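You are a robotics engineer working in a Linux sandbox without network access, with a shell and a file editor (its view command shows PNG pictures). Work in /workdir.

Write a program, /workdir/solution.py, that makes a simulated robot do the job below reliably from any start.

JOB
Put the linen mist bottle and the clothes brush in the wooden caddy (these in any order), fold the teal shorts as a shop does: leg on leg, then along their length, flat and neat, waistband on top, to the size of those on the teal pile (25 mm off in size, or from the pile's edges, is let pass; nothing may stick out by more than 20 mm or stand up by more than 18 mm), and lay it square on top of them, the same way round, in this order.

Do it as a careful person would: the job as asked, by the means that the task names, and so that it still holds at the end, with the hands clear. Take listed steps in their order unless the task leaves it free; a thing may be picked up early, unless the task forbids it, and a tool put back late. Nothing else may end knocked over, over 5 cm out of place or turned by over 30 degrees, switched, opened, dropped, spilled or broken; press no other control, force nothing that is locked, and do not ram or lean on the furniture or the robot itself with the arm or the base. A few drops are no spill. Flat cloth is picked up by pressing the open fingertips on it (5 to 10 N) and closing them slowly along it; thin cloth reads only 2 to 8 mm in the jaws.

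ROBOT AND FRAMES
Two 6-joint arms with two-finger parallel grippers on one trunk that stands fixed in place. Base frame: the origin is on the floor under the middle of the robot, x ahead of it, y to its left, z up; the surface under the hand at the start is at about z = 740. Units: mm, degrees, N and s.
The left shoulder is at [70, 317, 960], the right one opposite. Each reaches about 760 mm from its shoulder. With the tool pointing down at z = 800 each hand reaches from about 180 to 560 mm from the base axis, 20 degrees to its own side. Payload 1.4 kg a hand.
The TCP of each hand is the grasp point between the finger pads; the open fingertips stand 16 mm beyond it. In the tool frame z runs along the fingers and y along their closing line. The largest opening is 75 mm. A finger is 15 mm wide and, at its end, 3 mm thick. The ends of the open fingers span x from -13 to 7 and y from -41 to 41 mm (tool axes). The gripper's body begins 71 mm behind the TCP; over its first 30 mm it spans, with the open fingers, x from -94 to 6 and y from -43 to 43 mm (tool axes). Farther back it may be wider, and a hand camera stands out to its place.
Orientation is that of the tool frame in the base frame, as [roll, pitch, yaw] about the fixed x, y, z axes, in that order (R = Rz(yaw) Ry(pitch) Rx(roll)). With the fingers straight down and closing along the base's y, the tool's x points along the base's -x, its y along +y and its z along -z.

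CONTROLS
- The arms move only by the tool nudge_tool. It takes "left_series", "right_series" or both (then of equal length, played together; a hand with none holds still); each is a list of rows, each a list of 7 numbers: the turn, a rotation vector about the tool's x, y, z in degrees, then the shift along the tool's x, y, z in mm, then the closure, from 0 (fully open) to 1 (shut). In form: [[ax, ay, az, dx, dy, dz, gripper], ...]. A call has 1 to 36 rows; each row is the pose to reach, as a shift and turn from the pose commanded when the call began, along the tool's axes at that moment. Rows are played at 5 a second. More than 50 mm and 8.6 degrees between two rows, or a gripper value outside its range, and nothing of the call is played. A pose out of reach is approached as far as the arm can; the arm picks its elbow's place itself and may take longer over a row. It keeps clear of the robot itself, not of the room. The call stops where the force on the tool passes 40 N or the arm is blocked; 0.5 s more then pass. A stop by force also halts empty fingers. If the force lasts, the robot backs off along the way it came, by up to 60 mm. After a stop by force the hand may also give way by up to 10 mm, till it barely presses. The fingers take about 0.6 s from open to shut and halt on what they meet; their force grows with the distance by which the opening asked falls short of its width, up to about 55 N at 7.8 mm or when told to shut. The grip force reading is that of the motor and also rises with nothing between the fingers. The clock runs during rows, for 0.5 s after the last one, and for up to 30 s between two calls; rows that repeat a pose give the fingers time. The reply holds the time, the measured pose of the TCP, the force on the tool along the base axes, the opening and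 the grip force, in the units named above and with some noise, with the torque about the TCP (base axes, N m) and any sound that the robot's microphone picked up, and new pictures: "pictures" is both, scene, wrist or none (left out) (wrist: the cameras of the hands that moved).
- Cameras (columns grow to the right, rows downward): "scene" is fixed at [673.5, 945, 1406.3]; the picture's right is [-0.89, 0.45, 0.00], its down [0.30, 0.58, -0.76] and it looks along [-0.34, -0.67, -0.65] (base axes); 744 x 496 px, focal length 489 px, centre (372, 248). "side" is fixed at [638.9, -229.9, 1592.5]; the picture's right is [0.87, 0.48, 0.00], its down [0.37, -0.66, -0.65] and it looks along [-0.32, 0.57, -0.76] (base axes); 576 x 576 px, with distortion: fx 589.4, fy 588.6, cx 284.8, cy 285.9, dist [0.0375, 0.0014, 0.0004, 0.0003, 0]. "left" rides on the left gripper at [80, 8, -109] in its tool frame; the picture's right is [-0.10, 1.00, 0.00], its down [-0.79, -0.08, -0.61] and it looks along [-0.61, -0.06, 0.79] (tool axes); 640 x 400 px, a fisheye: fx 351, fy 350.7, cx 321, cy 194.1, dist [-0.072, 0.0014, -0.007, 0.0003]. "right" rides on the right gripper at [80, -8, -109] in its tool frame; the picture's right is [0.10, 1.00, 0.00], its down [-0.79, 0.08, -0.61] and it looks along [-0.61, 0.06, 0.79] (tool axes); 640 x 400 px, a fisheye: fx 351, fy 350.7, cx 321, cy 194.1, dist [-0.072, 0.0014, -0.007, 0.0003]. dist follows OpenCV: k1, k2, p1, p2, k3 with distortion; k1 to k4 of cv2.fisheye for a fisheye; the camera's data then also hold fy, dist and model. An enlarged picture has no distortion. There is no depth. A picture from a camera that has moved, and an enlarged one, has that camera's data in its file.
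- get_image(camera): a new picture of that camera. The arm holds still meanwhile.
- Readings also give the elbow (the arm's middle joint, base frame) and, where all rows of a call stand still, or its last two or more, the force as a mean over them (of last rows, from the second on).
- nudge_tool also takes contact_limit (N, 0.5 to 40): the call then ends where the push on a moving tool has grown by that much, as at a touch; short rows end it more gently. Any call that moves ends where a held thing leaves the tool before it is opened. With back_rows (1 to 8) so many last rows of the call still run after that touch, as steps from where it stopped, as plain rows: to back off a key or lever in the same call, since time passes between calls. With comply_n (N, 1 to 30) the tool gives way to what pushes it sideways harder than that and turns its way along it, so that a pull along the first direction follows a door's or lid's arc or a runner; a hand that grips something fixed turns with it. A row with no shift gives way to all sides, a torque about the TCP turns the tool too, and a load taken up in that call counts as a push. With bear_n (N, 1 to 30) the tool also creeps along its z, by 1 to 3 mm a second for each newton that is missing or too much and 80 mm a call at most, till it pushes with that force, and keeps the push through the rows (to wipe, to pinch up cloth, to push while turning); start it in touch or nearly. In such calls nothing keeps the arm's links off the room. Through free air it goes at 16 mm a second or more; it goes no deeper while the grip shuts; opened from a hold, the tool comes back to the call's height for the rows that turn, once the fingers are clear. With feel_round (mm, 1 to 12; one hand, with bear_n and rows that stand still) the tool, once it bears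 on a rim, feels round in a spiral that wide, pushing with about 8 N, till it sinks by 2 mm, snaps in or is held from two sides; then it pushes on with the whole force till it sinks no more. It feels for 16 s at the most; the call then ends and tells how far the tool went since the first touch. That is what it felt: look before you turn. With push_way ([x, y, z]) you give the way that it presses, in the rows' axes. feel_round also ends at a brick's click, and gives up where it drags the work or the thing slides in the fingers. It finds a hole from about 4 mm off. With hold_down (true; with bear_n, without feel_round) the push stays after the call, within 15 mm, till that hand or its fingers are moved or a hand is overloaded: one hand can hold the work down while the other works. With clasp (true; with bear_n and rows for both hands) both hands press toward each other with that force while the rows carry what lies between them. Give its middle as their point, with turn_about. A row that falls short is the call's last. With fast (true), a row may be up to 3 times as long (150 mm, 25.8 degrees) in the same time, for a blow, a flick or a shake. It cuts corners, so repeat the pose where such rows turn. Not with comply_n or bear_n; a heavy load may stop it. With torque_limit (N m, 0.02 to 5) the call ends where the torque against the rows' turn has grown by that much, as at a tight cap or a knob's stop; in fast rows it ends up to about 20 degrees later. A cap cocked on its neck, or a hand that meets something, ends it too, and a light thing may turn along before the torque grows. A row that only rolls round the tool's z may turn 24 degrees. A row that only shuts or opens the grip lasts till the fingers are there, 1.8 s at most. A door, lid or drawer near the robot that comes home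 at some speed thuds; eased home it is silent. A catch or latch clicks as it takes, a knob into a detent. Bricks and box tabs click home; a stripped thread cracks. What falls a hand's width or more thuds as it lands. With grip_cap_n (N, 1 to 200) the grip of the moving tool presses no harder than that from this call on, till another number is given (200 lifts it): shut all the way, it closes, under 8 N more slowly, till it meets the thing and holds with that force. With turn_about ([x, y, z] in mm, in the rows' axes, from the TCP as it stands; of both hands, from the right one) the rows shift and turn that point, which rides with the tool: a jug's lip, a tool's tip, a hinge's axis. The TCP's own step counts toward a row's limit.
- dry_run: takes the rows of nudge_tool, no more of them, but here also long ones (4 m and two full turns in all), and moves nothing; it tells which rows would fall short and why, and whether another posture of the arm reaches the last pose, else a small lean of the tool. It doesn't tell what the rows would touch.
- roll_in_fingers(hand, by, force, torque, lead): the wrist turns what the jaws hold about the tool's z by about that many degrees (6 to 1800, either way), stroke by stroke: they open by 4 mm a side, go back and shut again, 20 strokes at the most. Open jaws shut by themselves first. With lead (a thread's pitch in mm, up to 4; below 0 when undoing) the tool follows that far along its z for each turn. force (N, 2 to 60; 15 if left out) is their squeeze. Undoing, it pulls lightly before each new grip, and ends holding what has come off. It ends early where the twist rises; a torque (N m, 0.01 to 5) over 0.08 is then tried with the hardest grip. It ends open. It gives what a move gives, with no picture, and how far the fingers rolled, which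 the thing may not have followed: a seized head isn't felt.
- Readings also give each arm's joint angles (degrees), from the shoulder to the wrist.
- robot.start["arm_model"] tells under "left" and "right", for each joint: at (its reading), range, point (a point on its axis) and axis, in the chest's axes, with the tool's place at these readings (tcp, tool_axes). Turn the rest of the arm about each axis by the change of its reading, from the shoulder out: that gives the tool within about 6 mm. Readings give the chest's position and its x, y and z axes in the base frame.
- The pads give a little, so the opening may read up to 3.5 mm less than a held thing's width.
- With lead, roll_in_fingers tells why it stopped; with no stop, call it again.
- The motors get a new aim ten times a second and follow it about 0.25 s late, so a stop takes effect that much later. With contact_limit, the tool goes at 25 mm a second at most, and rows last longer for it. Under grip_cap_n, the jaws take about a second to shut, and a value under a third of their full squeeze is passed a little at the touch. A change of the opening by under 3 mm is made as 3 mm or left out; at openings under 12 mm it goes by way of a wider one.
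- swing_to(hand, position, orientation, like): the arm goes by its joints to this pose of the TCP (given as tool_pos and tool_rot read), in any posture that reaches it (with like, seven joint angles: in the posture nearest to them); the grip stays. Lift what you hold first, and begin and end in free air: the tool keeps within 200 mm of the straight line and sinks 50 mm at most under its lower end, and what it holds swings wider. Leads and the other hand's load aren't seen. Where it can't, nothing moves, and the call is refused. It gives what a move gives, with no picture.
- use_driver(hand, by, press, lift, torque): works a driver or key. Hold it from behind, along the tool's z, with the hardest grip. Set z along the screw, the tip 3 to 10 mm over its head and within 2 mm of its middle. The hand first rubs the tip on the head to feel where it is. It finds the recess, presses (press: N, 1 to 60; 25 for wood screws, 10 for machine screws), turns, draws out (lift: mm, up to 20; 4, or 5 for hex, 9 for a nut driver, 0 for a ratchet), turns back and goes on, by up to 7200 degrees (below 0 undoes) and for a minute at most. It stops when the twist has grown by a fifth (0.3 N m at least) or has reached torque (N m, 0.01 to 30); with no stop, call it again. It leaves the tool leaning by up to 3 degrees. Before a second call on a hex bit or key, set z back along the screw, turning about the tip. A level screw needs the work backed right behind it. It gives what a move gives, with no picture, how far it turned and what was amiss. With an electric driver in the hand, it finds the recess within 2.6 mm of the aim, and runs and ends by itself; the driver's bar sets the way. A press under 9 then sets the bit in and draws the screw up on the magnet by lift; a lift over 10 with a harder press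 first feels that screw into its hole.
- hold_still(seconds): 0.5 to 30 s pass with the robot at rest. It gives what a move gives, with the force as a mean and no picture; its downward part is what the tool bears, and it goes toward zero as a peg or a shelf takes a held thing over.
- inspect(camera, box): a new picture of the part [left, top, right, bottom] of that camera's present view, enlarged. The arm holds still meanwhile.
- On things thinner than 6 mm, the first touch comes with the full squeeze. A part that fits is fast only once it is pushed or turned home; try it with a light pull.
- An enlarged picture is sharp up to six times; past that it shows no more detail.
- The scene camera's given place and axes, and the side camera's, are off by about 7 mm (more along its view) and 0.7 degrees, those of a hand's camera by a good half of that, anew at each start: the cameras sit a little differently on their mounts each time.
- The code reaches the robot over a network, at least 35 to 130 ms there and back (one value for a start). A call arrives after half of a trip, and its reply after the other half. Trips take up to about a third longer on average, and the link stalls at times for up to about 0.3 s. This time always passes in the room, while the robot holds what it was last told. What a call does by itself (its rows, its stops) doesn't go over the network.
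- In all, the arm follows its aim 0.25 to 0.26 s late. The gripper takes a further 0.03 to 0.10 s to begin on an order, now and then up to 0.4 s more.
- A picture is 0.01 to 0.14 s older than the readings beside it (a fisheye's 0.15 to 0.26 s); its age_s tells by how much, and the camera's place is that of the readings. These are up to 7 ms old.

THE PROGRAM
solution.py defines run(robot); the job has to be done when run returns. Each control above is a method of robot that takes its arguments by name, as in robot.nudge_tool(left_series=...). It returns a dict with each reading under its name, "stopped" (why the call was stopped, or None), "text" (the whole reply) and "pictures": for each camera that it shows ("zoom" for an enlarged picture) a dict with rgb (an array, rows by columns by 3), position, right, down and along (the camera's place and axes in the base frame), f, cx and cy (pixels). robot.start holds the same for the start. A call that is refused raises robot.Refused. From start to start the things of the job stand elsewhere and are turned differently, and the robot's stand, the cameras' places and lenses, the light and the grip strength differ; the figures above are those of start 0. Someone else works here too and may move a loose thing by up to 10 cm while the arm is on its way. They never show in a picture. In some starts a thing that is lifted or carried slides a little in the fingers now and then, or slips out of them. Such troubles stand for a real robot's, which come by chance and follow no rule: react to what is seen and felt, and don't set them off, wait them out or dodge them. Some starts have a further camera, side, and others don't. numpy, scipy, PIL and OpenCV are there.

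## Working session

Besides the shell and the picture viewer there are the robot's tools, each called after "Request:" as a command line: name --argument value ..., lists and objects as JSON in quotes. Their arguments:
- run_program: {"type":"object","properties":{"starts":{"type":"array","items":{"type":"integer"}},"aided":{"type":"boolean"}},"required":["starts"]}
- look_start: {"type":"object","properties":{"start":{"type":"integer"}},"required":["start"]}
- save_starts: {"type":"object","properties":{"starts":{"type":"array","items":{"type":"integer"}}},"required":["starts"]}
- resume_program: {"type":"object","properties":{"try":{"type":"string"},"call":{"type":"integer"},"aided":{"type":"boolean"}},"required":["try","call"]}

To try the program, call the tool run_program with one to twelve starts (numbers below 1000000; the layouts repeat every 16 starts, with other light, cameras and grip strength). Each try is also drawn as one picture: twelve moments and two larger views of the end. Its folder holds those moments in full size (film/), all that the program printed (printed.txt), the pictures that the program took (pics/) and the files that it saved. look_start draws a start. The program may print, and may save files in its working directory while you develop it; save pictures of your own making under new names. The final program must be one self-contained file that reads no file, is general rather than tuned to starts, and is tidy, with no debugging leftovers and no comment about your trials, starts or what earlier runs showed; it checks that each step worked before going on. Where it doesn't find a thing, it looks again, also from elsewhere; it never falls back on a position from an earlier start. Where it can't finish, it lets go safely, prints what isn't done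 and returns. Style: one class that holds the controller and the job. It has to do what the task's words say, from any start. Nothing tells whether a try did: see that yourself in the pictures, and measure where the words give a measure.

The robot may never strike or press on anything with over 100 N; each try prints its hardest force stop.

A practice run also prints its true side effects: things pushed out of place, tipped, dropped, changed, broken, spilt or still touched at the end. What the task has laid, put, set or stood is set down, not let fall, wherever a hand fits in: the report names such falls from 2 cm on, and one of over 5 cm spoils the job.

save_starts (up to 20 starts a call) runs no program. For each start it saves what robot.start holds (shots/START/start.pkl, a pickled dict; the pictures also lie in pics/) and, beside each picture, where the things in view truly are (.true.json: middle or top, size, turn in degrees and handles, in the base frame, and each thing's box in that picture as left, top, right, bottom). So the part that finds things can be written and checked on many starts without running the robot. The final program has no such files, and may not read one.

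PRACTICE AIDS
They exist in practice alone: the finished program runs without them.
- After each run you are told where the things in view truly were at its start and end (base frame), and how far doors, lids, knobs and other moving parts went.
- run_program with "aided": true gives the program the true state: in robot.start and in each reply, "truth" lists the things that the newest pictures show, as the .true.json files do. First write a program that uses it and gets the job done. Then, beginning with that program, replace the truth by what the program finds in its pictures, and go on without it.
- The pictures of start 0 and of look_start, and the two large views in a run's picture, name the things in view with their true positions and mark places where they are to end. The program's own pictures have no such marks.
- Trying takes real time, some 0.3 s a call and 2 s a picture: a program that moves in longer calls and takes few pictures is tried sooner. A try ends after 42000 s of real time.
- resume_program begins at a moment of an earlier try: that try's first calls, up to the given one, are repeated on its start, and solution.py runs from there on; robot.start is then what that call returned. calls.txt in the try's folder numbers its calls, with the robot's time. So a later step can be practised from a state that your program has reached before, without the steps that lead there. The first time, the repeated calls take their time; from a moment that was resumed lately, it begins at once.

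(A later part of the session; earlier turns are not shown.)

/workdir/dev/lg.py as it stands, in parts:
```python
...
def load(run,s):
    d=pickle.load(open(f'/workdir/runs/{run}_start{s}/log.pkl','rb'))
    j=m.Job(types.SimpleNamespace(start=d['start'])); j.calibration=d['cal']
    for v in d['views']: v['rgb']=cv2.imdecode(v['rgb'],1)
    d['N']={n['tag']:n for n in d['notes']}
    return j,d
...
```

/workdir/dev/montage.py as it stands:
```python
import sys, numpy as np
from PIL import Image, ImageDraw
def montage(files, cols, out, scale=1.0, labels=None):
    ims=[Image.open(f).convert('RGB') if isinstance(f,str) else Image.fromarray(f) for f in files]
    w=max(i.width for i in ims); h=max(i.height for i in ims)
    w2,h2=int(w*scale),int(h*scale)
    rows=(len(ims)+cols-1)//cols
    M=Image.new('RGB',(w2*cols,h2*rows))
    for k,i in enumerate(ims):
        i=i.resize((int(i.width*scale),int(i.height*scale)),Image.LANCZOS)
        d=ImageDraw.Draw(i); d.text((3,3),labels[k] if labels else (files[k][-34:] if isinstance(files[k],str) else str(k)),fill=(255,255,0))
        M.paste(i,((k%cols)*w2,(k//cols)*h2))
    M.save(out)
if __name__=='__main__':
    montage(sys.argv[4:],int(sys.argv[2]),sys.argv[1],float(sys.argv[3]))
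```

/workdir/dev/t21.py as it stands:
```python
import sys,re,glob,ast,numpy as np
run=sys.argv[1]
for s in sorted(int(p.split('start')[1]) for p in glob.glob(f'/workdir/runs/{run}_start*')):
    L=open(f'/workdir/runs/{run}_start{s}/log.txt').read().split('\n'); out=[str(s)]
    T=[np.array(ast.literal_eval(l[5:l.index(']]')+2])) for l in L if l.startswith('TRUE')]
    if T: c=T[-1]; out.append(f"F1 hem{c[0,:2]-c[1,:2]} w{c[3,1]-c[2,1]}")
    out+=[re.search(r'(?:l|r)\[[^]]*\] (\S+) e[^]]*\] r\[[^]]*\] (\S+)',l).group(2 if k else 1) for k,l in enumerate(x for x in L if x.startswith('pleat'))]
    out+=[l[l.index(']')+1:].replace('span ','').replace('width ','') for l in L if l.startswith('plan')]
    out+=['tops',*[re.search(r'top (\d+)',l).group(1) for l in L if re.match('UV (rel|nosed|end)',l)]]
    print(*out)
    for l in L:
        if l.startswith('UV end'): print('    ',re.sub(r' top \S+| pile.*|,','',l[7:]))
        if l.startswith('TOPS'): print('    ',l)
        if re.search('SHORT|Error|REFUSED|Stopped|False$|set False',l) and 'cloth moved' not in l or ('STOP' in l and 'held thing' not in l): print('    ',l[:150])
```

Request:
run_program --starts '[96,97,98,99,100,101,102,103,107,109,110,111]' --aided true

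```text
start 96: the program ran to its end; ended at 406 s after 280 calls; force stops 0; side effects: none; picture: runs/061_start96/film.png
truly, at the start (base frame, mm): linen mist bottle middle [353.0, 447.0, 799.0], turned -89.0 degrees; wooden caddy top [592.0, 499.0, 746.0], turned -76.0 degrees; clothes brush middle [378.0, 565.0, 754.0], turned -31.0 degrees; teal shorts middle [458.0, 100.0, 743.0], its own corners (two of the hem, then the upper outer ends) [[220.0, 417.0, 746.0], [220.0, -217.0, 746.0], [700.0, -98.0, 747.0], [699.0, 295.0, 751.0]], the middle of its top edge [700.0, 100.0, 742.0], 100% lying open
truly, at the end (base frame, mm): linen mist bottle middle [617.0, 535.0, 805.0], turned -93.0 degrees; wooden caddy top [592.0, 498.0, 746.0], turned -75.0 degrees; clothes brush middle [588.0, 469.0, 760.0], turned 16.0 degrees; teal shorts middle [548.0, -389.0, 780.0], its own corners (two of the hem, then the upper outer ends) [[589.0, -574.0, 772.0], [571.0, -567.0, 774.0], [690.0, -466.0, 791.0], [691.0, -461.0, 775.0]], the middle of its top edge [712.0, -273.0, 778.0], 30% lying open; folded teal shorts middle [556.0, -411.0, 764.0], turned -100.0 degrees; folded teal shorts middle [550.0, -414.0, 748.0], turned -102.0 degrees; wooden caddy middle [592.0, 498.0, 757.0], turned -75.0 degrees

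start 97: the program ran to its end; ended at 383 s after 280 calls; force stops 0; side effects: none; picture: runs/061_start97/film.png
truly, at the start (base frame, mm): linen mist bottle middle [310.0, 467.0, 799.0], turned -114.0 degrees; wooden caddy top [531.0, 526.0, 746.0], turned -54.0 degrees; clothes brush middle [329.0, 539.0, 754.0], turned -16.0 degrees; teal shorts middle [458.0, 100.0, 743.0], its own corners (two of the hem, then the upper outer ends) [[220.0, 417.0, 746.0], [220.0, -217.0, 746.0], [700.0, -98.0, 747.0], [699.0, 295.0, 751.0]], the middle of its top edge [700.0, 100.0, 742.0], 100% lying open; wooden caddy middle [531.0, 526.0, 757.0], turned -54.0 degrees
truly, at the end (base frame, mm): linen mist bottle middle [541.0, 567.0, 805.0], turned -119.0 degrees; wooden caddy top [533.0, 524.0, 746.0], turned -53.0 degrees; clothes brush middle [542.0, 495.0, 760.0], turned 38.0 degrees; teal shorts middle [452.0, -402.0, 780.0], its own corners (two of the hem, then the upper outer ends) [[538.0, -573.0, 770.0], [521.0, -576.0, 769.0], [608.0, -423.0, 790.0], [613.0, -416.0, 775.0]], the middle of its top edge [567.0, -234.0, 780.0], 31% lying open; folded teal shorts middle [463.0, -418.0, 764.0], turned -80.0 degrees; folded teal shorts middle [460.0, -425.0, 748.0], turned -83.0 degrees; wooden caddy middle [533.0, 524.0, 757.0], turned -53.0 degrees

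start 98: the program ran to its end; ended at 400 s after 282 calls; force stops 0; side effects: none; picture: runs/061_start98/film.png
truly, at the start (base frame, mm): linen mist bottle middle [288.0, 453.0, 799.0], turned -79.0 degrees; wooden caddy top [581.0, 505.0, 746.0], turned -92.0 degrees; clothes brush middle [392.0, 534.0, 754.0], turned 22.0 degrees; teal shorts middle [458.0, 100.0, 743.0], its own corners (two of the hem, then the upper outer ends) [[220.0, 417.0, 746.0], [220.0, -217.0, 746.0], [700.0, -98.0, 747.0], [699.0, 295.0, 751.0]], the middle of its top edge [700.0, 100.0, 742.0], 100% lying open; wooden caddy middle [581.0, 505.0, 757.0], turned -92.0 degrees
truly, at the end (base frame, mm): linen mist bottle middle [619.0, 528.0, 805.0], turned -61.0 degrees; wooden caddy top [581.0, 505.0, 746.0], turned -92.0 degrees; clothes brush middle [584.0, 480.0, 760.0], turned -2.0 degrees; teal shorts middle [391.0, -396.0, 781.0], its own corners (two of the hem, then the upper outer ends) [[473.0, -563.0, 769.0], [451.0, -572.0, 765.0], [540.0, -440.0, 790.0], [543.0, -434.0, 775.0]], the middle of its top edge [522.0, -248.0, 779.0], 30% lying open; folded teal shorts middle [404.0, -412.0, 764.0], turned -85.0 degrees; folded teal shorts middle [399.0, -423.0, 748.0], turned -87.0 degrees; wooden caddy middle [581.0, 505.0, 757.0], turned -92.0 degrees

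start 99: the program ran to its end; ended at 332 s after 260 calls; force stops 0; side effects: linen mist bottle was let fall 4 cm into its place; picture: runs/061_start99/film.png
truly, at the start (base frame, mm): linen mist bottle middle [280.0, 467.0, 799.0], turned -96.0 degrees; wooden caddy top [535.0, 512.0, 746.0], turned -124.0 degrees; clothes brush middle [284.0, 559.0, 754.0], turned 7.0 degrees; teal shorts middle [458.0, 100.0, 743.0], its own corners (two of the hem, then the upper outer ends) [[220.0, 417.0, 746.0], [220.0, -217.0, 746.0], [700.0, -98.0, 747.0], [699.0, 295.0, 751.0]], the middle of its top edge [700.0, 100.0, 742.0], 100% lying open; wooden caddy middle [535.0, 512.0, 757.0], turned -124.0 degrees
truly, at the end (base frame, mm): linen mist bottle middle [719.0, 408.0, 760.0], turned -79.0 degrees; wooden caddy top [781.0, 321.0, 746.0], turned -169.0 degrees; clothes brush middle [284.0, 559.0, 754.0], turned 7.0 degrees; teal shorts middle [458.0, 100.0, 743.0], its own corners (two of the hem, then the upper outer ends) [[220.0, 417.0, 746.0], [220.0, -217.0, 746.0], [700.0, -98.0, 747.0], [699.0, 295.0, 751.0]], the middle of its top edge [700.0, 100.0, 742.0], 100% lying open; folded teal shorts middle [581.0, -428.0, 764.0], turned -83.0 degrees; folded teal shorts middle [577.0, -437.0, 748.0], turned -86.0 degrees

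start 100: the program ran to its end; ended at 395 s after 280 calls; force stops 0; side effects: none; picture: runs/061_start100/film.png
truly, at the start (base frame, mm): linen mist bottle middle [400.0, 465.0, 799.0], turned -82.0 degrees; wooden caddy top [556.0, 512.0, 746.0], turned -114.0 degrees; clothes brush middle [377.0, 578.0, 754.0], turned 20.0 degrees; teal shorts middle [458.0, 100.0, 743.0], its own corners (two of the hem, then the upper outer ends) [[220.0, 417.0, 746.0], [220.0, -217.0, 746.0], [700.0, -98.0, 747.0], [699.0, 295.0, 751.0]], the middle of its top edge [700.0, 100.0, 742.0], 100% lying open
truly, at the end (base frame, mm): linen mist bottle middle [599.0, 521.0, 805.0], turned -84.0 degrees; wooden caddy top [554.0, 509.0, 746.0], turned -113.0 degrees; clothes brush middle [540.0, 482.0, 760.0], turned -22.0 degrees; teal shorts middle [550.0, -366.0, 780.0], its own corners (two of the hem, then the upper outer ends) [[652.0, -530.0, 770.0], [634.0, -529.0, 773.0], [712.0, -374.0, 789.0], [714.0, -368.0, 772.0]], the middle of its top edge [654.0, -189.0, 778.0], 32% lying open; folded teal shorts middle [560.0, -382.0, 764.0], turned -76.0 degrees; folded teal shorts middle [556.0, -387.0, 748.0], turned -79.0 degrees; wooden caddy middle [554.0, 509.0, 757.0], turned -113.0 degrees

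start 101: the program ran to its end; ended at 388 s after 281 calls; force stops 0; side effects: none; picture: runs/061_start101/film.png
truly, at the start (base frame, mm): linen mist bottle middle [456.0, 432.0, 799.0], turned -91.0 degrees; wooden caddy top [592.0, 512.0, 746.0], turned -68.0 degrees; clothes brush middle [263.0, 469.0, 754.0], turned -16.0 degrees; teal shorts middle [458.0, 100.0, 743.0], its own corners (two of the hem, then the upper outer ends) [[220.0, 417.0, 746.0], [220.0, -217.0, 746.0], [700.0, -98.0, 747.0], [699.0, 295.0, 751.0]], the middle of its top edge [700.0, 100.0, 742.0], 100% lying open; wooden caddy middle [592.0, 512.0, 757.0], turned -68.0 degrees
truly, at the end (base frame, mm): linen mist bottle middle [613.0, 558.0, 805.0], turned -85.0 degrees; wooden caddy top [592.0, 511.0, 746.0], turned -67.0 degrees; clothes brush middle [597.0, 481.0, 760.0], turned 22.0 degrees; teal shorts middle [487.0, -394.0, 780.0], its own corners (two of the hem, then the upper outer ends) [[510.0, -577.0, 773.0], [497.0, -578.0, 771.0], [625.0, -473.0, 789.0], [629.0, -466.0, 776.0]], the middle of its top edge [651.0, -280.0, 780.0], 31% lying open; folded teal shorts middle [497.0, -414.0, 764.0], turned -99.0 degrees; folded teal shorts middle [491.0, -417.0, 748.0], turned -102.0 degrees; wooden caddy middle [592.0, 511.0, 757.0], turned -67.0 degrees

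start 102: the program ran to its end; ended at 427 s after 285 calls; force stops 0; side effects: none; picture: runs/061_start102/film.png
truly, at the start (base frame, mm): linen mist bottle middle [367.0, 472.0, 799.0], turned -84.0 degrees; wooden caddy top [576.0, 516.0, 746.0], turned -61.0 degrees; clothes brush middle [351.0, 554.0, 754.0], turned -26.0 degrees; teal shorts middle [458.0, 100.0, 743.0], its own corners (two of the hem, then the upper outer ends) [[220.0, 417.0, 746.0], [220.0, -217.0, 746.0], [700.0, -98.0, 747.0], [699.0, 295.0, 751.0]], the middle of its top edge [700.0, 100.0, 742.0], 100% lying open; wooden caddy middle [576.0, 516.0, 757.0], turned -61.0 degrees
truly, at the end (base frame, mm): linen mist bottle middle [592.0, 558.0, 805.0], turned -87.0 degrees; wooden caddy top [576.0, 516.0, 746.0], turned -61.0 degrees; clothes brush middle [583.0, 485.0, 760.0], turned 31.0 degrees; teal shorts middle [523.0, -381.0, 781.0], its own corners (two of the hem, then the upper outer ends) [[595.0, -550.0, 773.0], [579.0, -536.0, 773.0], [672.0, -433.0, 789.0], [672.0, -439.0, 776.0]], the middle of its top edge [660.0, -252.0, 775.0], 30% lying open; folded teal shorts middle [537.0, -400.0, 764.0], turned -88.0 degrees; folded teal shorts middle [531.0, -414.0, 748.0], turned -91.0 degrees; wooden caddy middle [576.0, 516.0, 757.0], turned -61.0 degrees

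start 103: the program ran to its end; ended at 418 s after 280 calls; force stops 0; side effects: none; picture: runs/061_start103/film.png
truly, at the start (base frame, mm): linen mist bottle middle [301.0, 455.0, 799.0], turned -109.0 degrees; wooden caddy top [526.0, 516.0, 746.0], turned -63.0 degrees; clothes brush middle [266.0, 544.0, 754.0], turned -46.0 degrees; teal shorts middle [458.0, 100.0, 743.0], its own corners (two of the hem, then the upper outer ends) [[220.0, 417.0, 746.0], [220.0, -217.0, 746.0], [700.0, -98.0, 747.0], [699.0, 295.0, 751.0]], the middle of its top edge [700.0, 100.0, 742.0], 100% lying open; wooden caddy middle [526.0, 516.0, 757.0], turned -63.0 degrees
truly, at the end (base frame, mm): linen mist bottle middle [545.0, 557.0, 805.0], turned -114.0 degrees; wooden caddy top [527.0, 515.0, 746.0], turned -63.0 degrees; clothes brush middle [533.0, 488.0, 760.0], turned 28.0 degrees; teal shorts middle [417.0, -381.0, 780.0], its own corners (two of the hem, then the upper outer ends) [[429.0, -563.0, 777.0], [416.0, -560.0, 771.0], [550.0, -472.0, 791.0], [564.0, -464.0, 775.0]], the middle of its top edge [591.0, -283.0, 781.0], 31% lying open; folded teal shorts middle [429.0, -401.0, 764.0], turned -99.0 degrees; folded teal shorts middle [423.0, -404.0, 748.0], turned -102.0 degrees; wooden caddy middle [527.0, 515.0, 757.0], turned -63.0 degrees

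start 107: the program ran to its end; ended at 381 s after 280 calls; force stops 0; side effects: none; picture: runs/061_start107/film.png
truly, at the start (base frame, mm): linen mist bottle middle [393.0, 449.0, 799.0], turned -67.0 degrees; wooden caddy top [559.0, 512.0, 746.0], turned -94.0 degrees; clothes brush middle [393.0, 604.0, 754.0], turned 18.0 degrees; teal shorts middle [458.0, 100.0, 743.0], its own corners (two of the hem, then the upper outer ends) [[220.0, 417.0, 746.0], [220.0, -217.0, 746.0], [700.0, -98.0, 747.0], [699.0, 295.0, 751.0]], the middle of its top edge [700.0, 100.0, 742.0], 100% lying open
truly, at the end (base frame, mm): linen mist bottle middle [599.0, 537.0, 805.0], turned -69.0 degrees; wooden caddy top [559.0, 511.0, 746.0], turned -93.0 degrees; clothes brush middle [554.0, 484.0, 760.0], turned -2.0 degrees; teal shorts middle [420.0, -423.0, 781.0], its own corners (two of the hem, then the upper outer ends) [[490.0, -584.0, 768.0], [479.0, -588.0, 773.0], [561.0, -490.0, 791.0], [565.0, -483.0, 777.0]], the middle of its top edge [564.0, -295.0, 779.0], 29% lying open; folded teal shorts middle [428.0, -436.0, 764.0], turned -91.0 degrees; folded teal shorts middle [420.0, -448.0, 748.0], turned -94.0 degrees; wooden caddy middle [559.0, 511.0, 757.0], turned -93.0 degrees

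start 109: the program ran to its end; ended at 491 s after 349 calls; force stops 0; side effects: none; picture: runs/061_start109/film.png
truly, at the start (base frame, mm): linen mist bottle middle [261.0, 470.0, 799.0], turned -123.0 degrees; wooden caddy top [535.0, 484.0, 746.0], turned -84.0 degrees; clothes brush middle [367.0, 457.0, 754.0], turned -45.0 degrees; teal shorts middle [458.0, 100.0, 743.0], its own corners (two of the hem, then the upper outer ends) [[220.0, 417.0, 746.0], [220.0, -217.0, 746.0], [700.0, -98.0, 747.0], [699.0, 295.0, 751.0]], the middle of its top edge [700.0, 100.0, 742.0], 100% lying open; wooden caddy middle [535.0, 484.0, 757.0], turned -84.0 degrees
truly, at the end (base frame, mm): linen mist bottle middle [566.0, 513.0, 805.0], turned -147.0 degrees; wooden caddy top [535.0, 482.0, 746.0], turned -83.0 degrees; clothes brush middle [532.0, 453.0, 760.0], turned 7.0 degrees; teal shorts middle [513.0, -396.0, 781.0], its own corners (two of the hem, then the upper outer ends) [[569.0, -570.0, 770.0], [564.0, -566.0, 771.0], [665.0, -449.0, 792.0], [667.0, -437.0, 777.0]], the middle of its top edge [645.0, -254.0, 782.0], 30% lying open; folded teal shorts middle [528.0, -407.0, 764.0], turned -86.0 degrees; folded teal shorts middle [523.0, -418.0, 748.0], turned -88.0 degrees; wooden caddy middle [535.0, 482.0, 757.0], turned -83.0 degrees

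start 110: the program ran to its end; ended at 382 s after 280 calls; force stops 0; side effects: none; picture: runs/061_start110/film.png
truly, at the start (base frame, mm): linen mist bottle middle [365.0, 466.0, 799.0], turned -116.0 degrees; wooden caddy top [563.0, 515.0, 746.0], turned -88.0 degrees; clothes brush middle [352.0, 582.0, 754.0], turned 23.0 degrees; teal shorts middle [458.0, 100.0, 743.0], its own corners (two of the hem, then the upper outer ends) [[220.0, 417.0, 746.0], [220.0, -217.0, 746.0], [700.0, -98.0, 747.0], [699.0, 295.0, 751.0]], the middle of its top edge [700.0, 100.0, 742.0], 100% lying open
truly, at the end (base frame, mm): linen mist bottle middle [597.0, 538.0, 805.0], turned -120.0 degrees; wooden caddy top [562.0, 512.0, 746.0], turned -88.0 degrees; clothes brush middle [559.0, 483.0, 760.0], turned 0.0 degrees; teal shorts middle [544.0, -357.0, 781.0], its own corners (two of the hem, then the upper outer ends) [[582.0, -534.0, 774.0], [565.0, -521.0, 773.0], [671.0, -457.0, 788.0], [680.0, -434.0, 776.0]], the middle of its top edge [713.0, -266.0, 785.0], 29% lying open; folded teal shorts middle [568.0, -397.0, 764.0], turned -108.0 degrees; folded teal shorts middle [568.0, -395.0, 748.0], turned -111.0 degrees; wooden caddy middle [562.0, 512.0, 757.0], turned -88.0 degrees

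start 111: the program ran to its end; ended at 412 s after 285 calls; force stops 0; side effects: none; picture: runs/061_start111/film.png
truly, at the start (base frame, mm): linen mist bottle middle [345.0, 469.0, 799.0], turned -97.0 degrees; wooden caddy top [517.0, 520.0, 746.0], turned -114.0 degrees; clothes brush middle [351.0, 569.0, 754.0], turned -3.0 degrees; teal shorts middle [458.0, 100.0, 743.0], its own corners (two of the hem, then the upper outer ends) [[220.0, 417.0, 746.0], [220.0, -217.0, 746.0], [700.0, -98.0, 747.0], [699.0, 295.0, 751.0]], the middle of its top edge [700.0, 100.0, 742.0], 100% lying open; wooden caddy middle [517.0, 520.0, 757.0], turned -114.0 degrees
truly, at the end (base frame, mm): linen mist bottle middle [559.0, 526.0, 805.0], turned -103.0 degrees; wooden caddy top [516.0, 517.0, 746.0], turned -114.0 degrees; clothes brush middle [498.0, 489.0, 760.0], turned -27.0 degrees; teal shorts middle [466.0, -370.0, 780.0], its own corners (two of the hem, then the upper outer ends) [[512.0, -538.0, 774.0], [503.0, -542.0, 773.0], [606.0, -452.0, 787.0], [618.0, -430.0, 775.0]], the middle of its top edge [630.0, -264.0, 787.0], 30% lying open; folded teal shorts middle [479.0, -392.0, 764.0], turned -93.0 degrees; folded teal shorts middle [470.0, -401.0, 748.0], turned -95.0 degrees; wooden caddy middle [516.0, 517.0, 757.0], turned -114.0 degrees
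```

```bash
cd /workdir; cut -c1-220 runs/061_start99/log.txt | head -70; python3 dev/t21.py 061
```

```text
picked 57 t 62 w 95 l[280 468 797] 38.2/26 e[0 0 0] r[391 119 981] 75.0/0 e[0 0 0]
   pick find_bottle [276. 466. 812.] True
  MOVED 60 linen mist bottle [280. 467. 799.] [279. 465. 820.] -95.0 1
  MOVED 63 linen mist bottle [279. 465. 820.] [512. 554. 824.] -103.0 9
  MOVED 63 wooden caddy [535. 512. 746.] [587. 502. 746.] -126.0 None
  MOVED 69 linen mist bottle [513. 554. 824.] [629. 503. 822.] -113.0 3
  MOVED 69 wooden caddy [587. 502. 746.] [698. 437. 746.] -134.0 None
  MOVED 75 linen mist bottle [629. 503. 822.] [687. 492. 820.] -115.0 12
  MOVED 75 wooden caddy [698. 437. 746.] [735. 404. 746.] -143.0 None
  MOVED 81 linen mist bottle [688. 492. 820.] [730. 456. 817.] -118.0 20
  MOVED 81 wooden caddy [735. 404. 746.] [762. 363. 746.] -155.0 None
  MOVED 87 linen mist bottle [730. 456. 817.] [772. 415. 820.] -120.0 29
  MOVED 87 wooden caddy [762. 363. 746.] [781. 321. 746.] -169.0 None
set 89 t 101 w 180 l[741 401 927] 74.9/0 e[  0 -38   0] r[391 119 981] 75.0/0 e[0 0 0]
   set True (array([764., 318.,   0.]), -84.0) None
  MOVED 92 linen mist bottle [772. 415. 820.] [719. 408. 760.] -79.0 90
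picked 113 t 132 w 242 l[517 396 931] 74.9/0 e[0 0 0] r[391 119 980] 75.0/0 e[0 0 0]
   pick find_bottle [610. 414. 812.] False
picked 151 t 183 w 327 l[520 393 929] 74.9/0 e[0 0 0] r[390 119 981] 75.0/0 e[0 0 0]
   pick find_bottle [610. 412. 812.] False
picked 175 t 212 w 367 l[518 391 926] 74.9/0 e[0 0 0] r[390 119 981] 75.0/0 e[0 0 0]
   pick find_bottle [610. 412. 812.] False
picked 213 t 263 w 433 l[518 394 928] 74.9/0 e[0 0 0] r[390 119 980] 75.0/0 e[0 0 0]
   pick find_bottle [610. 414. 812.] False
Stopped: the caddy was not found. Not done: the bottle and the brush put in the caddy; the shorts folded leg on leg; the shorts folded along their length and laid square on the pile.
96 F1 hem[-6  3] w0 8.3/44 6.9/33  -8.8 54 290 55 227 tops 806 797
     TOPS
     hem [200 -313 772] [181 -310 774] waist [281 -189 791] [281 -184 775] neck [269 4 778] C [13 -11 792] [5 -273 781] [200 -313 772] [269 4 778]
97 F1 hem[-8  7] w-1 8.0/40 6.6/41  10.8 30 290 55 232 tops 806 798
     TOPS
     hem [186 -324 770] [169 -324 769] waist [281 -189 790] [287 -183 775] neck [273 5 780] C [273 5 780] [17 -13 788] [-2 -271 774] [186 -324 770]
98 F1 hem[-11  13] w1 8.5/52 6.6/37  5.9 30 290 55 228 tops 809 800
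       REFUSED 219 turned swing_to it found no way there; nothing moved
     TOPS
     hem [195 -315 769] [172 -322 765] waist [272 -198 790] [276 -193 775] neck [271 -5 779] C [271 -5 779] [14 -11 784] [-7 -269 779] [195 -315 769]
99 tops
        pick find_bottle [610. 414. 812.] False
        pick find_bottle [610. 412. 812.] False
        pick find_bottle [610. 412. 812.] False
        pick find_bottle [610. 414. 812.] False
     Stopped: the caddy was not found. Not done: the bottle and the brush put in the caddy; the shorts folded leg on leg; the shorts folded along their len
100 F1 hem[-9  6] w0 10.4/53 6.8/34  14.9 30 290 55 228 tops 807 798
     TOPS
     hem [192 -324 770] [175 -319 773] waist [288 -188 789] [292 -182 772] neck [277 6 778] C [277 6 778] [28 -11 788] [3 -274 779] [192 -324 770]
101 F1 hem[-6  5] w6 8.4/53 7.0/35  -8.1 42 290 55 224 tops 805 799
       STOP 64 picked stopped in row 10 (left hand): the force on the tool changed
     TOPS
     hem [177 -317 773] [165 -320 771] waist [275 -197 789] [278 -189 776] neck [270 -2 780] C [19 -4 788] [-3 -269 782] [177 -317 773] [270 -2 780]
102 F1 hem[-11  -1] w-10 9.0/51 6.6/35  3.4 36 290 55 225 tops 807 804
     TOPS
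     hem [192 -310 773] [176 -296 773] waist [273 -196 789] [273 -202 776] neck [267 -15 775] C [264 -11 782] [16 -13 793] [-5 -261 778] [192 -310 773]
103 F1 hem[-1  1] w11 8.4/58 7.1/34  -10.1 33 290 55 224 tops 811 795
     TOPS
     hem [164 -319 777] [151 -318 771] waist [270 -210 791] [282 -200 775] neck [281 -17 781] C [16 -3 784] [-14 -260 781] [164 -319 777] [281 -17 781]
107 F1 hem[-8  5] w7 7.8/40 6.9/35  -0.6 30 290 55 230 tops 807 800
     TOPS
     hem [204 -305 768] [193 -310 773] waist [273 -210 791] [277 -203 777] neck [273 -15 779] C [273 -15 779] [15 -18 791] [5 -276 778] [204 -305 768]
109 F1 hem[-3  1] w14 8.0/46 7.2/31  5.3 33 290 55 227 tops 807 800
        set False (array([532., 480.,   0.]), 6) None
        set False (array([530., 480.,   0.]), 6) [566. 514.   0.]
        set False (array([530., 480.,   0.]), 6) [566. 514.   0.]
     TOPS
     hem [169 -324 770] [164 -320 771] waist [273 -210 792] [276 -198 777] neck [266 -14 782] C [266 -14 782] [24 -12 778] [-8 -272 782] [169 -324 770]
110 F1 hem[-4  8] w8 8.8/45 6.8/35  -16.6 60 250 55 228 tops 816 800
     TOPS
     hem [195 -284 774] [174 -277 773] waist [255 -184 788] [257 -159 776] neck [236 11 785] C [-17 -9 792] [-15 -264 771] [195 -284 774] [236 11 785]
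111 F1 hem[-3  4] w12 8.1/28 7.3/24  -3.4 33 290 55 231 tops 804 799
     TOPS
     hem [180 -303 774] [171 -307 773] waist [269 -212 787] [280 -189 775] neck [283 -23 787] C [10 -10 791] [-11 -263 774] [180 -303 774] [285 -21 778]
```

View /workdir/runs/061_start99/film.png

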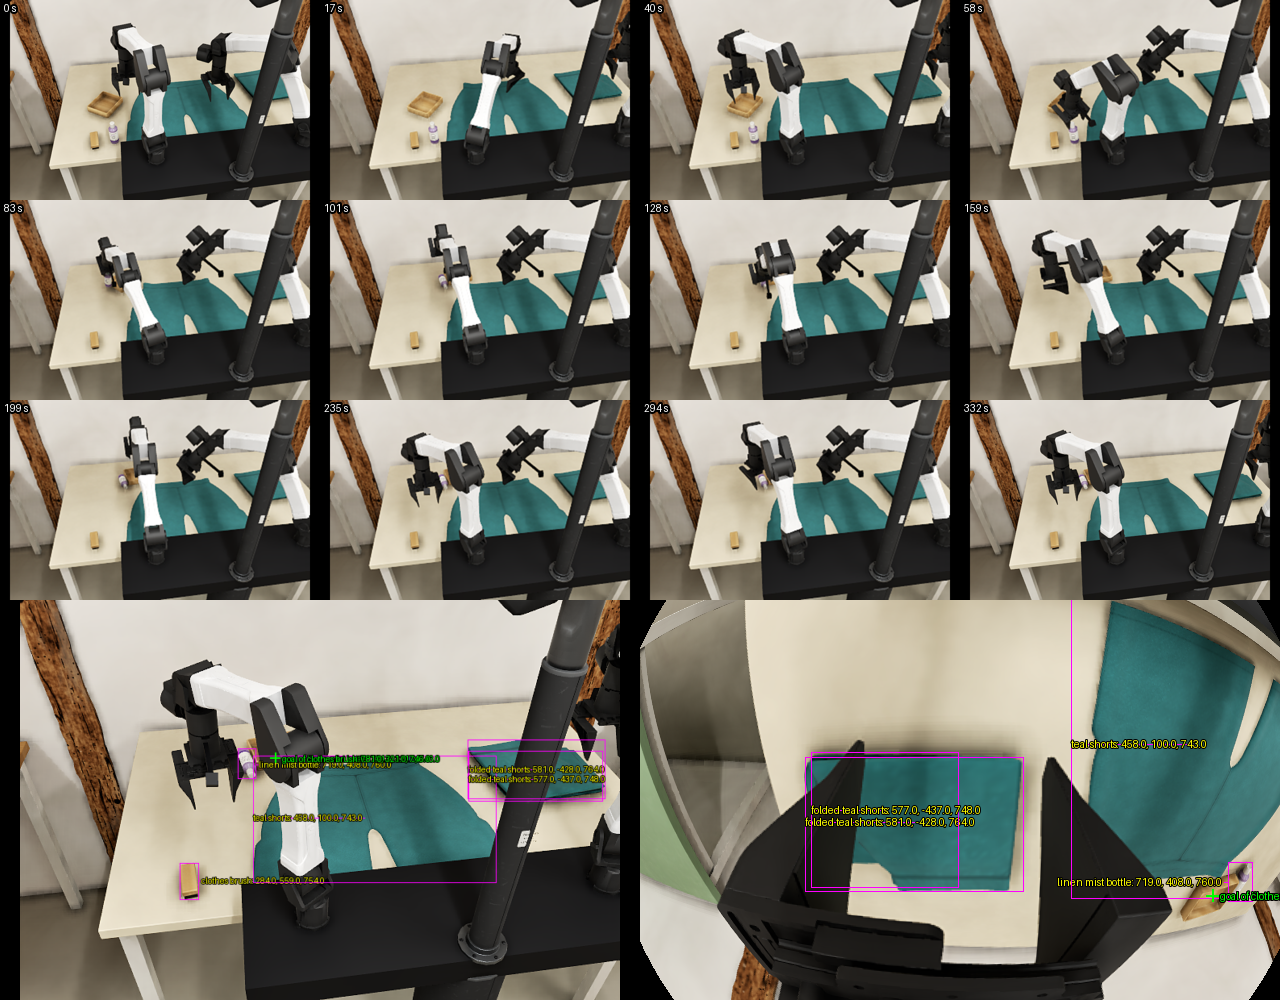

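```bash
cd /workdir && cat dev/lg.py | head -30; python3 - <<'EOF'
import pickle,numpy as np
for s,(a,b) in ((99,(55,66)),(101,(55,70)),(109,(55,66))):
    d=pickle.load(open(f'runs/061_start{s}/log.pkl','rb')); print(s)
    for c,r in d['trail']:
        if a<=c<=b: print('  ',c,round(r['t'],1),r['left_tool_pos'],r['left_tool_rot'],r['left_finger_gap'],r['left_gripper_force'],r['left_contact_force'],r['stopped'], [k for k in r if 'sound' in k or 'heard' in k])
EOF
grep -v "^ *pinched\|^TOPS" runs/061_start109/log.txt | cut -c1-170 | head -40; grep -v "^ *pinched\|^TOPS" runs/061_start101/log.txt | cut -c1-170 | head -20
```

```text
import pickle, types, sys, glob, numpy as np, cv2
from montage import montage
np.set_printoptions(suppress=True,linewidth=200)
m=types.ModuleType('sol'); exec(''.join(open(f).read() for f in sorted(glob.glob('/workdir/src/[a-h]_*.py'))), m.__dict__)
def load(run,s):
    d=pickle.load(open(f'/workdir/runs/{run}_start{s}/log.pkl','rb'))
    j=m.Job(types.SimpleNamespace(start=d['start'])); j.calibration=d['cal']
    for v in d['views']: v['rgb']=cv2.imdecode(v['rgb'],1)
    d['N']={n['tag']:n for n in d['notes']}
    return j,d
def starts(run): return sorted(int(p.split('start')[1]) for p in glob.glob(f'/workdir/runs/{run}_start*'))
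def up(v): return v['rgb'][::-1,::-1].copy()
def top(j,V,z,x0,x1,y0,y1,org=None,head=0,sc=1):
    "top view, x up, y left; best view per pixel"
    X,Y=np.meshgrid(np.arange(x1,x0,-1/sc),np.arange(y1,y0,-1/sc),indexing='ij')
    G=(0 if org is None else m.at_level(org,0))+X[...,None]*m.way(head)+Y[...,None]*m.way(head+90); G[...,2]=z
    out=np.zeros((*X.shape,3),np.uint8); best=np.full(X.shape,1e9)
    for v in V:
        px=j.project(v,G); im=cv2.remap(v['rgb'],px,None,cv2.INTER_LINEAR)
        ok=cv2.remap((~j.colours(v)['wood'][1]|j.colours(v)['teal'][0]|(v['rgb'].max(-1)>100)).astype(np.uint8),px,None,cv2.INTER_NEAREST)>0
        c=j.camera(v)[0]; dd=np.linalg.norm((G-c)[...,:2],axis=-1)/(c[2]-z)+100*~ok
        k=dd<best; out[k]=im[k]; best[k]=dd[k]
    return out
if __name__=='__main__':
    j,d=load(sys.argv[1],sys.argv[2]); a,b=map(int,sys.argv[3:5]); V=[v for v in d['views'] if a<=v['call']<=b]
    montage([up(v) for v in V],int(sys.argv[5]),'m2.png',float(sys.argv[6]),[f"{v['call']} {v['stage']}" for v in V])
99
   56 59.4 [279.0, 460.0, 805.7] [179.2, 18.1, -143.1] 75.0 0.1 [0.0, -1.1, 2.5] None []
   57 61.8 [279.4, 459.6, 805.3] [179.3, 18.2, -143.1] 38.2 26.4 [-0.3, -0.3, 0.3] None []
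   58 63.6 [278.6, 458.5, 853.0] [179.3, 18.0, -143.1] 37.9 26.0 [2.5, 2.4, -2.1] None []
   59 64.8 [278.5, 458.5, 853.0] [179.3, 18.0, -143.1] 37.9 25.8 [2.2, 2.4, -1.9] None []
   61 68.4 [514.8, 549.5, 858.4] [178.6, 17.7, -151.4] 37.9 26.1 [-11.3, -5.5, -2.3] None []
   62 69.7 [515.5, 549.1, 857.8] [178.6, 17.7, -151.4] 37.9 25.7 [-8.8, -4.5, -1.5] None []
   64 71.6 [515.5, 549.1, 857.8] [178.6, 17.7, -151.4] 37.9 25.7 [-7.4, -4.0, -1.9] None []
   65 72.9 [515.6, 549.1, 857.8] [178.6, 17.7, -151.5] 37.9 25.2 [-7.3, -3.9, -1.0] None []
101
   56 55.3 [457.8, 435.1, 811.3] [-178.1, 34.7, -156.9] 74.9 0.0 [-5.5, -1.7, 1.7] None []
   57 57.5 [458.7, 435.0, 812.1] [-178.1, 35.0, -156.7] 38.2 27.6 [0.3, 0.2, 0.2] None []
   58 58.7 [454.5, 432.9, 856.9] [-178.1, 34.4, -156.7] 37.9 30.3 [0.2, 0.0, -5.6] None []
   59 59.9 [454.4, 433.4, 856.9] [-178.1, 34.4, -156.7] 37.9 29.9 [0.6, -0.1, -4.4] None []
   61 62.9 [615.5, 548.9, 862.7] [-178.4, 34.8, -151.6] 37.9 29.5 [-11.3, -5.1, -1.8] None []
   62 64.1 [615.0, 548.7, 862.4] [-178.4, 34.7, -151.6] 37.9 29.8 [4.9, 1.1, 0.4] None []
   64 68.1 [617.5, 548.1, 819.8] [-178.2, 35.4, -151.3] 37.9 29.5 [0.7, 1.1, 1.4] stopped in row 10 (left hand): the force on the tool changed by as much as was asked; the commanded pose now lies on the row's line, as far along as the tool got []
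   65 69.1 [617.4, 549.3, 819.7] [-178.1, 35.5, -151.2] 49.9 0.1 [2.5, 2.1, 0.5] None []
   66 70.5 [577.0, 534.2, 941.2] [-178.2, 34.9, -150.9] 74.9 0.1 [-0.7, -0.5, -2.6] None []
   67 71.8 [258.9, 471.4, 1012.1] [178.1, 1.5, -165.8] 74.9 0.1 [4.2, 2.7, 2.7] None []
   68 72.9 [258.5, 470.9, 1012.0] [178.1, 1.4, -165.8] 74.9 0.1 [3.6, 2.5, 1.6] None []
   70 76.2 [501.8, 475.1, 941.9] [180.0, 10.7, -154.6] 74.9 0.1 [5.0, 2.5, 2.4] None []
109
   56 55.7 [260.5, 475.4, 811.2] [-179.4, 23.5, -138.7] 75.0 0.1 [0.1, 0.0, 4.1] None []
   57 57.9 [260.6, 475.4, 810.7] [-179.4, 23.4, -138.8] 38.0 27.7 [0.5, -0.1, 0.2] None []
   58 59.7 [260.5, 475.7, 859.5] [-179.3, 23.3, -138.6] 20.5 28.3 [1.0, 1.1, -0.2] stopped in row 3 (left hand): the held thing left the tool; the commanded pose is now the measured one []
   59 60.9 [260.5, 475.7, 859.4] [-179.3, 23.2, -138.6] 20.2 28.7 [0.9, 0.6, -0.2] None []
   61 63.0 [260.5, 475.6, 859.4] [-179.3, 23.2, -138.6] 50.2 0.1 [-0.3, 0.6, 0.2] None []
   62 64.2 [241.8, 458.4, 941.1] [-179.3, 23.2, -138.5] 75.0 0.0 [1.1, -0.4, -4.0] None []
   63 65.4 [259.2, 473.2, 1012.2] [179.4, 2.3, -168.7] 75.0 0.0 [-4.7, -3.0, -2.4] None []
   64 66.6 [259.3, 473.4, 1012.2] [179.4, 2.4, -168.7] 75.0 0.1 [-2.9, -2.5, -2.6] None []
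   66 69.8 [446.2, 451.3, 940.9] [-179.4, 6.8, -158.5] 75.0 0.0 [-8.9, -3.6, -3.9] None []
picked 57 t 58 w 85 l[263 473 797] 38.0/28 e[0 0 0] r[390 119 980] 75.0/0 e[0 0 0]
   pick find_bottle [258. 468. 812.] True
  STOP 58 picked stopped in row 3 (left hand): the held thing left the tool; 
set 62 t 64 w 95 l[245 457 928] 75.0/0 e[0 0 0] r[390 119 980] 75.0/0 e[0 0 0]
   set False (array([532., 480.,   0.]), 6) None
picked 80 t 84 w 124 l[266 473 798] 38.0/28 e[0 0 0] r[390 119 980] 75.0/0 e[0 0 0]
   pick find_bottle [262. 470. 812.] True
  MOVED 83 linen mist bottle [264. 470. 799.] [263. 469. 845.] -130.0 0
  MOVED 86 linen mist bottle [263. 469. 845.] [568. 516. 850.] -146.0 0
   lower 4.1 37.8
set 89 t 99 w 152 l[550 504 932] 75.0/0 e[0 0 0] r[390 119 980] 75.0/0 e[0 0 0]
   set True (array([532., 480.,   0.]), 6) None
  MOVED 92 linen mist bottle [568. 516. 850.] [566. 514. 805.] -147.0 0
picked 115 t 132 w 210 l[371 448 748] 35.5/28 e[0 0 0] r[390 119 980] 75.0/0 e[0 0 0]
   pick find_brush [364. 456. 761.] True
  STOP 116 picked stopped in row 3 (left hand): the held thing left the tool; 
set 120 t 139 w 222 l[342 478 929] 75.0/0 e[ 0  0 -1] r[390 119 980] 75.0/0 e[0 0 0]
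   set False (array([530., 480.,   0.]), 6) [566. 514.   0.]
picked 138 t 162 w 265 l[366 449 750] 35.5/27 e[0 0 0] r[390 118 979] 75.0/0 e[0 0 0]
   pick find_brush [362. 456. 761.] True
  STOP 139 picked stopped in row 3 (left hand): the held thing left the tool; 
set 143 t 168 w 274 l[338 480 930] 74.5/0 e[ 0  0 -1] r[390 118 979] 75.0/0 e[0 0 0]
   set False (array([530., 480.,   0.]), 6) [566. 514.   0.]
picked 161 t 190 w 307 l[369 446 748] 35.5/26 e[0 0 0] r[389 118 979] 75.0/0 e[0 0 0]
   pick find_brush [364. 454. 761.] True
  MOVED 164 clothes brush [367. 457. 754.] [365. 456. 801.] -53.0 0
  MOVED 167 clothes brush [365. 456. 801.] [531. 454. 804.] 6.0 2
   lower 3.7 35.5
set 170 t 205 w 332 l[498 448 927] 74.8/0 e[0 0 0] r[390 118 979] 75.0/0 e[0 0 0]
   set True (array([532., 480.,   0.]), 6) [568. 514.   0.]
  MOVED 173 clothes brush [531. 454. 804.] [532. 453. 760.] 7.0 0
stowed 193 t 232 w 371 l[330 600 981] 74.8/0 e[-3  0  0] r[390 118 979] 75.0/0 e[0 0 0]
shorts 210 t 249 w 389 l[260 471 999] 74.8/0 e[-1 -1  0] r[271 -30 979] 75.0/0 e[-2 -2  0]
   found open shorts [ -0.  216.   99.1   0.  404.   99.1   0.  688.   99.1   0. ]
last 214 t 254 w 394 l[364  99 870] 74.8/0 e[0 0 0] r[ 291 -381 1000] 75.0/0 e[ 2 -5  0]
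   cloth moved False
pinch 220 t 268 w 661 l[421 100 742] 6.0/16 e[0 1 0] r[293  36 845] 75.0/0 e[0 0 0]
pinch 230 t 286 w 1132 l[676  96 745] 4.8/60 e[ 0 -3  0] r[294  98 767] 3.2/60 e[0 0 0]
both 231 t 287 w 1164 l[681 103 788] 4.8/60 e[-1  1  1] r[280  99 797] 3.5/60 e[0 0 1]
hang 234 t 293 w 1332 l[632 -49 941] 4.8/60 e[0 2 2] r[ 259 -166 1021] 3.5/60 e[ -4 -11   0]
picked 57 t 58 w 94 l[462 435 799] 38.2/28 e[0 0 0] r[390 118 981] 74.9/0 e[0 0 0]
   pick find_bottle [452. 430. 812.] True
  MOVED 60 linen mist bottle [456. 432. 799.] [450. 431. 843.] -91.0 1
  MOVED 63 linen mist bottle [450. 431. 843.] [611. 546. 847.] -85.0 1
  STOP 64 picked stopped in row 10 (left hand): the force on the tool changed
   lower 4.4 37.9
set 66 t 70 w 116 l[582 536 926] 74.9/0 e[0 0 0] r[390 118 980] 74.9/0 e[0 0 0]
   set True (array([586., 508.,   0.]), 21) None
  MOVED 69 linen mist bottle [611. 546. 847.] [613. 547. 805.] -85.0 0
picked 93 t 104 w 184 l[266 469 749] 35.5/27 e[0 0 0] r[390 118 980] 74.9/0 e[0 0 0]
   pick find_brush [264. 470. 761.] True
  MOVED 96 clothes brush [263. 469. 754.] [262. 470. 801.] -17.0 0
  MOVED 99 clothes brush [262. 470. 801.] [593. 480. 810.] 22.0 1
   lower 2.8 35.5
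set 102 t 118 w 211 l[570 473 931] 74.9/0 e[0 0 0] r[390 118 980] 74.9/0 e[0 0 0]
   set True (array([586., 508.,   0.]), 21) [612. 546.   0.]
  MOVED 105 linen mist bottle [613. 547. 805.] [613. 558. 805.] -85.0 0
  MOVED 105 clothes brush [593. 480. 810.] [597. 481. 760.] 22.0 0
stowed 125 t 145 w 255 l[330 600 981] 74.9/0 e[-4  0  0] r[390 118 980] 74.9/0 e[0 0 0]
shorts 142 t 162 w 274 l[260 471 999] 74.9/0 e[-1 -1  0] r[271 -30 981] 74.9/0 e[-1 -1  0]
```

```bash
cd /workdir && for d in runs/058_start* runs/061_start* runs/04[123]_start*; do echo -n "$d: "; grep -m2 "MOVED.*bottle" $d/log.txt | sed 's/.*bottle//' | tr '\n' ';' ; grep -m1 "MOVED.*brush" $d/log.txt | sed 's/.*brush/ B/' | tr '\n' ' '; echo; done
```

```text
runs/058_start48:  [353. 447. 799.] [352. 445. 846.] -89.0 1; [352. 445. 846.] [615. 534. 851.] -93.0 0; B [378. 565. 754.] [375. 563. 800.] -33.0 0 
runs/058_start49:  [309. 465. 799.] [306. 464. 846.] -113.0 0; [306. 464. 846.] [542. 571. 852.] -117.0 0; B [325. 540. 754.] [324. 539. 802.] -18.0 0 
runs/058_start50:  [288. 453. 799.] [284. 452. 847.] -78.0 1; [284. 452. 847.] [618. 528. 856.] -61.0 1; B [392. 534. 754.] [389. 531. 801.] 22.0 0 
runs/058_start51:  [280. 467. 799.] [279. 464. 845.] -96.0 0; [279. 464. 845.] [518. 556. 851.] -103.0 0; B [284. 559. 754.] [267. 461. 754.] 6.0 0 
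runs/058_start54:  [367. 472. 799.] [364. 470. 844.] -84.0 1; [364. 470. 844.] [590. 564. 853.] -87.0 0; B [351. 554. 754.] [347. 550. 799.] -27.0 1 
runs/058_start56:  [395. 433. 799.] [392. 434. 846.] -83.0 1; [392. 434. 846.] [621. 508. 849.] -84.0 0; B [321. 576. 754.] [319. 574. 799.] -44.0 0 
runs/058_start57:  [380. 464. 799.] [377. 462. 845.] -88.0 0; [377. 462. 845.] [578. 517. 848.] -92.0 2; B [281. 529. 754.] [279. 526. 800.] -15.0 0 
runs/058_start58:  [427. 440. 799.] [424. 438. 844.] -110.0 1; [424. 438. 844.] [632. 510. 852.] -111.0 0; B [302. 542. 754.] [304. 544. 801.] -47.0 0 
runs/058_start59:  [393. 449. 799.] [390. 447. 844.] -67.0 1; [390. 447. 844.] [594. 535. 849.] -68.0 1; B [393. 604. 754.] [391. 601. 800.] 18.0 1 
runs/058_start61:  [261. 470. 799.] [260. 468. 846.] -123.0 0; [260. 468. 846.] [565. 516. 852.] -139.0 1; B [367. 457. 754.] [367. 457. 800.] -47.0 0 
runs/058_start62:  [365. 466. 799.] [360. 460. 846.] -117.0 1; [360. 460. 846.] [592. 538. 853.] -121.0 0; B [352. 582. 754.] [348. 580. 801.] 22.0 1 
runs/058_start63:  [345. 469. 799.] [344. 468. 846.] -97.0 0; [344. 468. 846.] [563. 532. 849.] -103.0 0; B [351. 569. 754.] [350. 564. 800.] -3.0 0 
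runs/061_start100:  [400. 465. 799.] [397. 465. 844.] -82.0 1; [397. 465. 844.] [599. 523. 849.] -85.0 0; B [377. 578. 754.] [377. 574. 800.] 17.0 0 
runs/061_start101:  [456. 432. 799.] [450. 431. 843.] -91.0 1; [450. 431. 843.] [611. 546. 847.] -85.0 1; B [263. 469. 754.] [262. 470. 801.] -17.0 0 
runs/061_start102:  [367. 472. 799.] [364. 469. 846.] -84.0 1; [364. 469. 846.] [593. 560. 854.] -87.0 0; B [351. 554. 754.] [348. 553. 800.] -26.0 1 
runs/061_start103:  [301. 455. 799.] [298. 454. 845.] -109.0 0; [298. 454. 845.] [546. 558. 851.] -113.0 0; B [266. 544. 754.] [268. 546. 801.] -47.0 0 
runs/061_start107:  [393. 449. 799.] [390. 450. 843.] -67.0 1; [390. 450. 843.] [596. 537. 846.] -68.0 1; B [393. 604. 754.] [392. 602. 798.] 16.0 0 
runs/061_start109:  [264. 470. 799.] [263. 469. 845.] -130.0 0; [263. 469. 845.] [568. 516. 850.] -146.0 0; B [367. 457. 754.] [365. 456. 801.] -53.0 0 
runs/061_start110:  [365. 466. 799.] [363. 463. 847.] -117.0 1; [363. 463. 847.] [593. 538. 848.] -121.0 1; B [352. 582. 754.] [351. 580. 801.] 22.0 0 
runs/061_start111:  [345. 469. 799.] [343. 468. 844.] -97.0 0; [343. 468. 844.] [562. 531. 848.] -103.0 0; B [351. 569. 754.] [351. 563. 800.] -4.0 0 
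runs/061_start96:  [353. 447. 799.] [352. 447. 847.] -88.0 1; [352. 447. 847.] [615. 535. 851.] -92.0 0; B [378. 565. 754.] [375. 562. 802.] -32.0 1 
runs/061_start97:  [310. 467. 799.] [308. 466. 846.] -114.0 0; [308. 466. 846.] [541. 570. 854.] -118.0 0; B [329. 539. 754.] [328. 538. 800.] -17.0 0 
runs/061_start98:  [288. 453. 799.] [284. 453. 846.] -78.0 1; [284. 453. 846.] [619. 529. 855.] -61.0 1; B [392. 534. 754.] [388. 532. 799.] 22.0 1 
runs/061_start99:  [280. 467. 799.] [279. 465. 820.] -95.0 1; [279. 465. 820.] [512. 554. 824.] -103.0 9;
runs/041_start18:  [288. 453. 799.] [284. 451. 846.] -78.0 1; [284. 451. 846.] [619. 530. 854.] -61.0 1; B [392. 534. 754.] [389. 533. 800.] 22.0 0 
runs/041_start19:  [280. 467. 799.] [280. 466. 846.] -96.0 0; [280. 466. 846.] [513. 556. 853.] -104.0 0; B [284. 559. 754.] [284. 554. 802.] 6.0 0 
runs/041_start20:  [400. 465. 799.] [398. 464. 844.] -82.0 0; [398. 464. 844.] [528. 553. 848.] -80.0 0; B [377. 578. 754.] [376. 574. 800.] 17.0 1 
runs/041_start21:  [456. 432. 799.] [453. 432. 843.] -90.0 1; [453. 432. 843.] [614. 553. 846.] -81.0 0; B [263. 469. 754.] [262. 469. 802.] -17.0 0 
runs/041_start23:  [301. 455. 799.] [300. 454. 846.] -109.0 0; [300. 454. 846.] [546. 565. 852.] -113.0 0; B [272. 545. 754.] [328. 495. 754.] -10.0 0 
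runs/041_start24:  [395. 433. 799.] [393. 433. 844.] -83.0 1; [393. 433. 844.] [621. 512. 846.] -81.0 1; B [327. 580. 754.] [327. 579. 799.] -55.0 0 
runs/041_start26:  [427. 440. 799.] [424. 437. 845.] -110.0 1; [424. 437. 845.] [633. 513. 850.] -110.0 0; B [302. 542. 754.] [275. 630. 754.] -45.0 0 
runs/041_start31:  [345. 469. 799.] [344. 467. 845.] -97.0 0; [344. 467. 845.] [493. 559. 848.] -96.0 0; B [351. 569. 754.] [350. 566. 800.] -3.0 0 
runs/042_start32:  [353. 447. 799.] [350. 445. 848.] -88.0 1; [350. 445. 848.] [613. 534. 852.] -92.0 0; B [378. 565. 754.] [376. 564. 800.] -33.0 0 
runs/042_start33:  [310. 467. 799.] [308. 467. 846.] -114.0 1; [308. 467. 846.] [543. 571. 850.] -118.0 0; B [329. 539. 754.] [326. 537. 801.] -18.0 0 
runs/042_start34:  [288. 453. 799.] [283. 452. 846.] -78.0 1; [283. 452. 846.] [617. 528. 856.] -61.0 1; B [392. 534. 754.] [388. 532. 799.] 21.0 0 
runs/042_start36:  [400. 465. 799.] [396. 463. 846.] -82.0 1; [396. 463. 846.] [596. 522. 851.] -85.0 0; B [377. 578. 754.] [375. 574. 799.] 18.0 0 
runs/042_start37:  [456. 432. 799.] [453. 433. 844.] -90.0 1; [453. 433. 844.] [618. 549. 849.] -85.0 0; B [263. 469. 754.] [262. 472. 801.] -21.0 1 
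runs/042_start46:  [365. 466. 799.] [361. 463. 845.] -116.0 1; [361. 463. 845.] [594. 541. 851.] -120.0 0; B [352. 582. 754.] [350. 582. 802.] 22.0 0 
runs/043_start1: 
runs/043_start12: 
runs/043_start2: 
runs/043_start4: 
runs/043_start5: 
runs/043_start9: 
```

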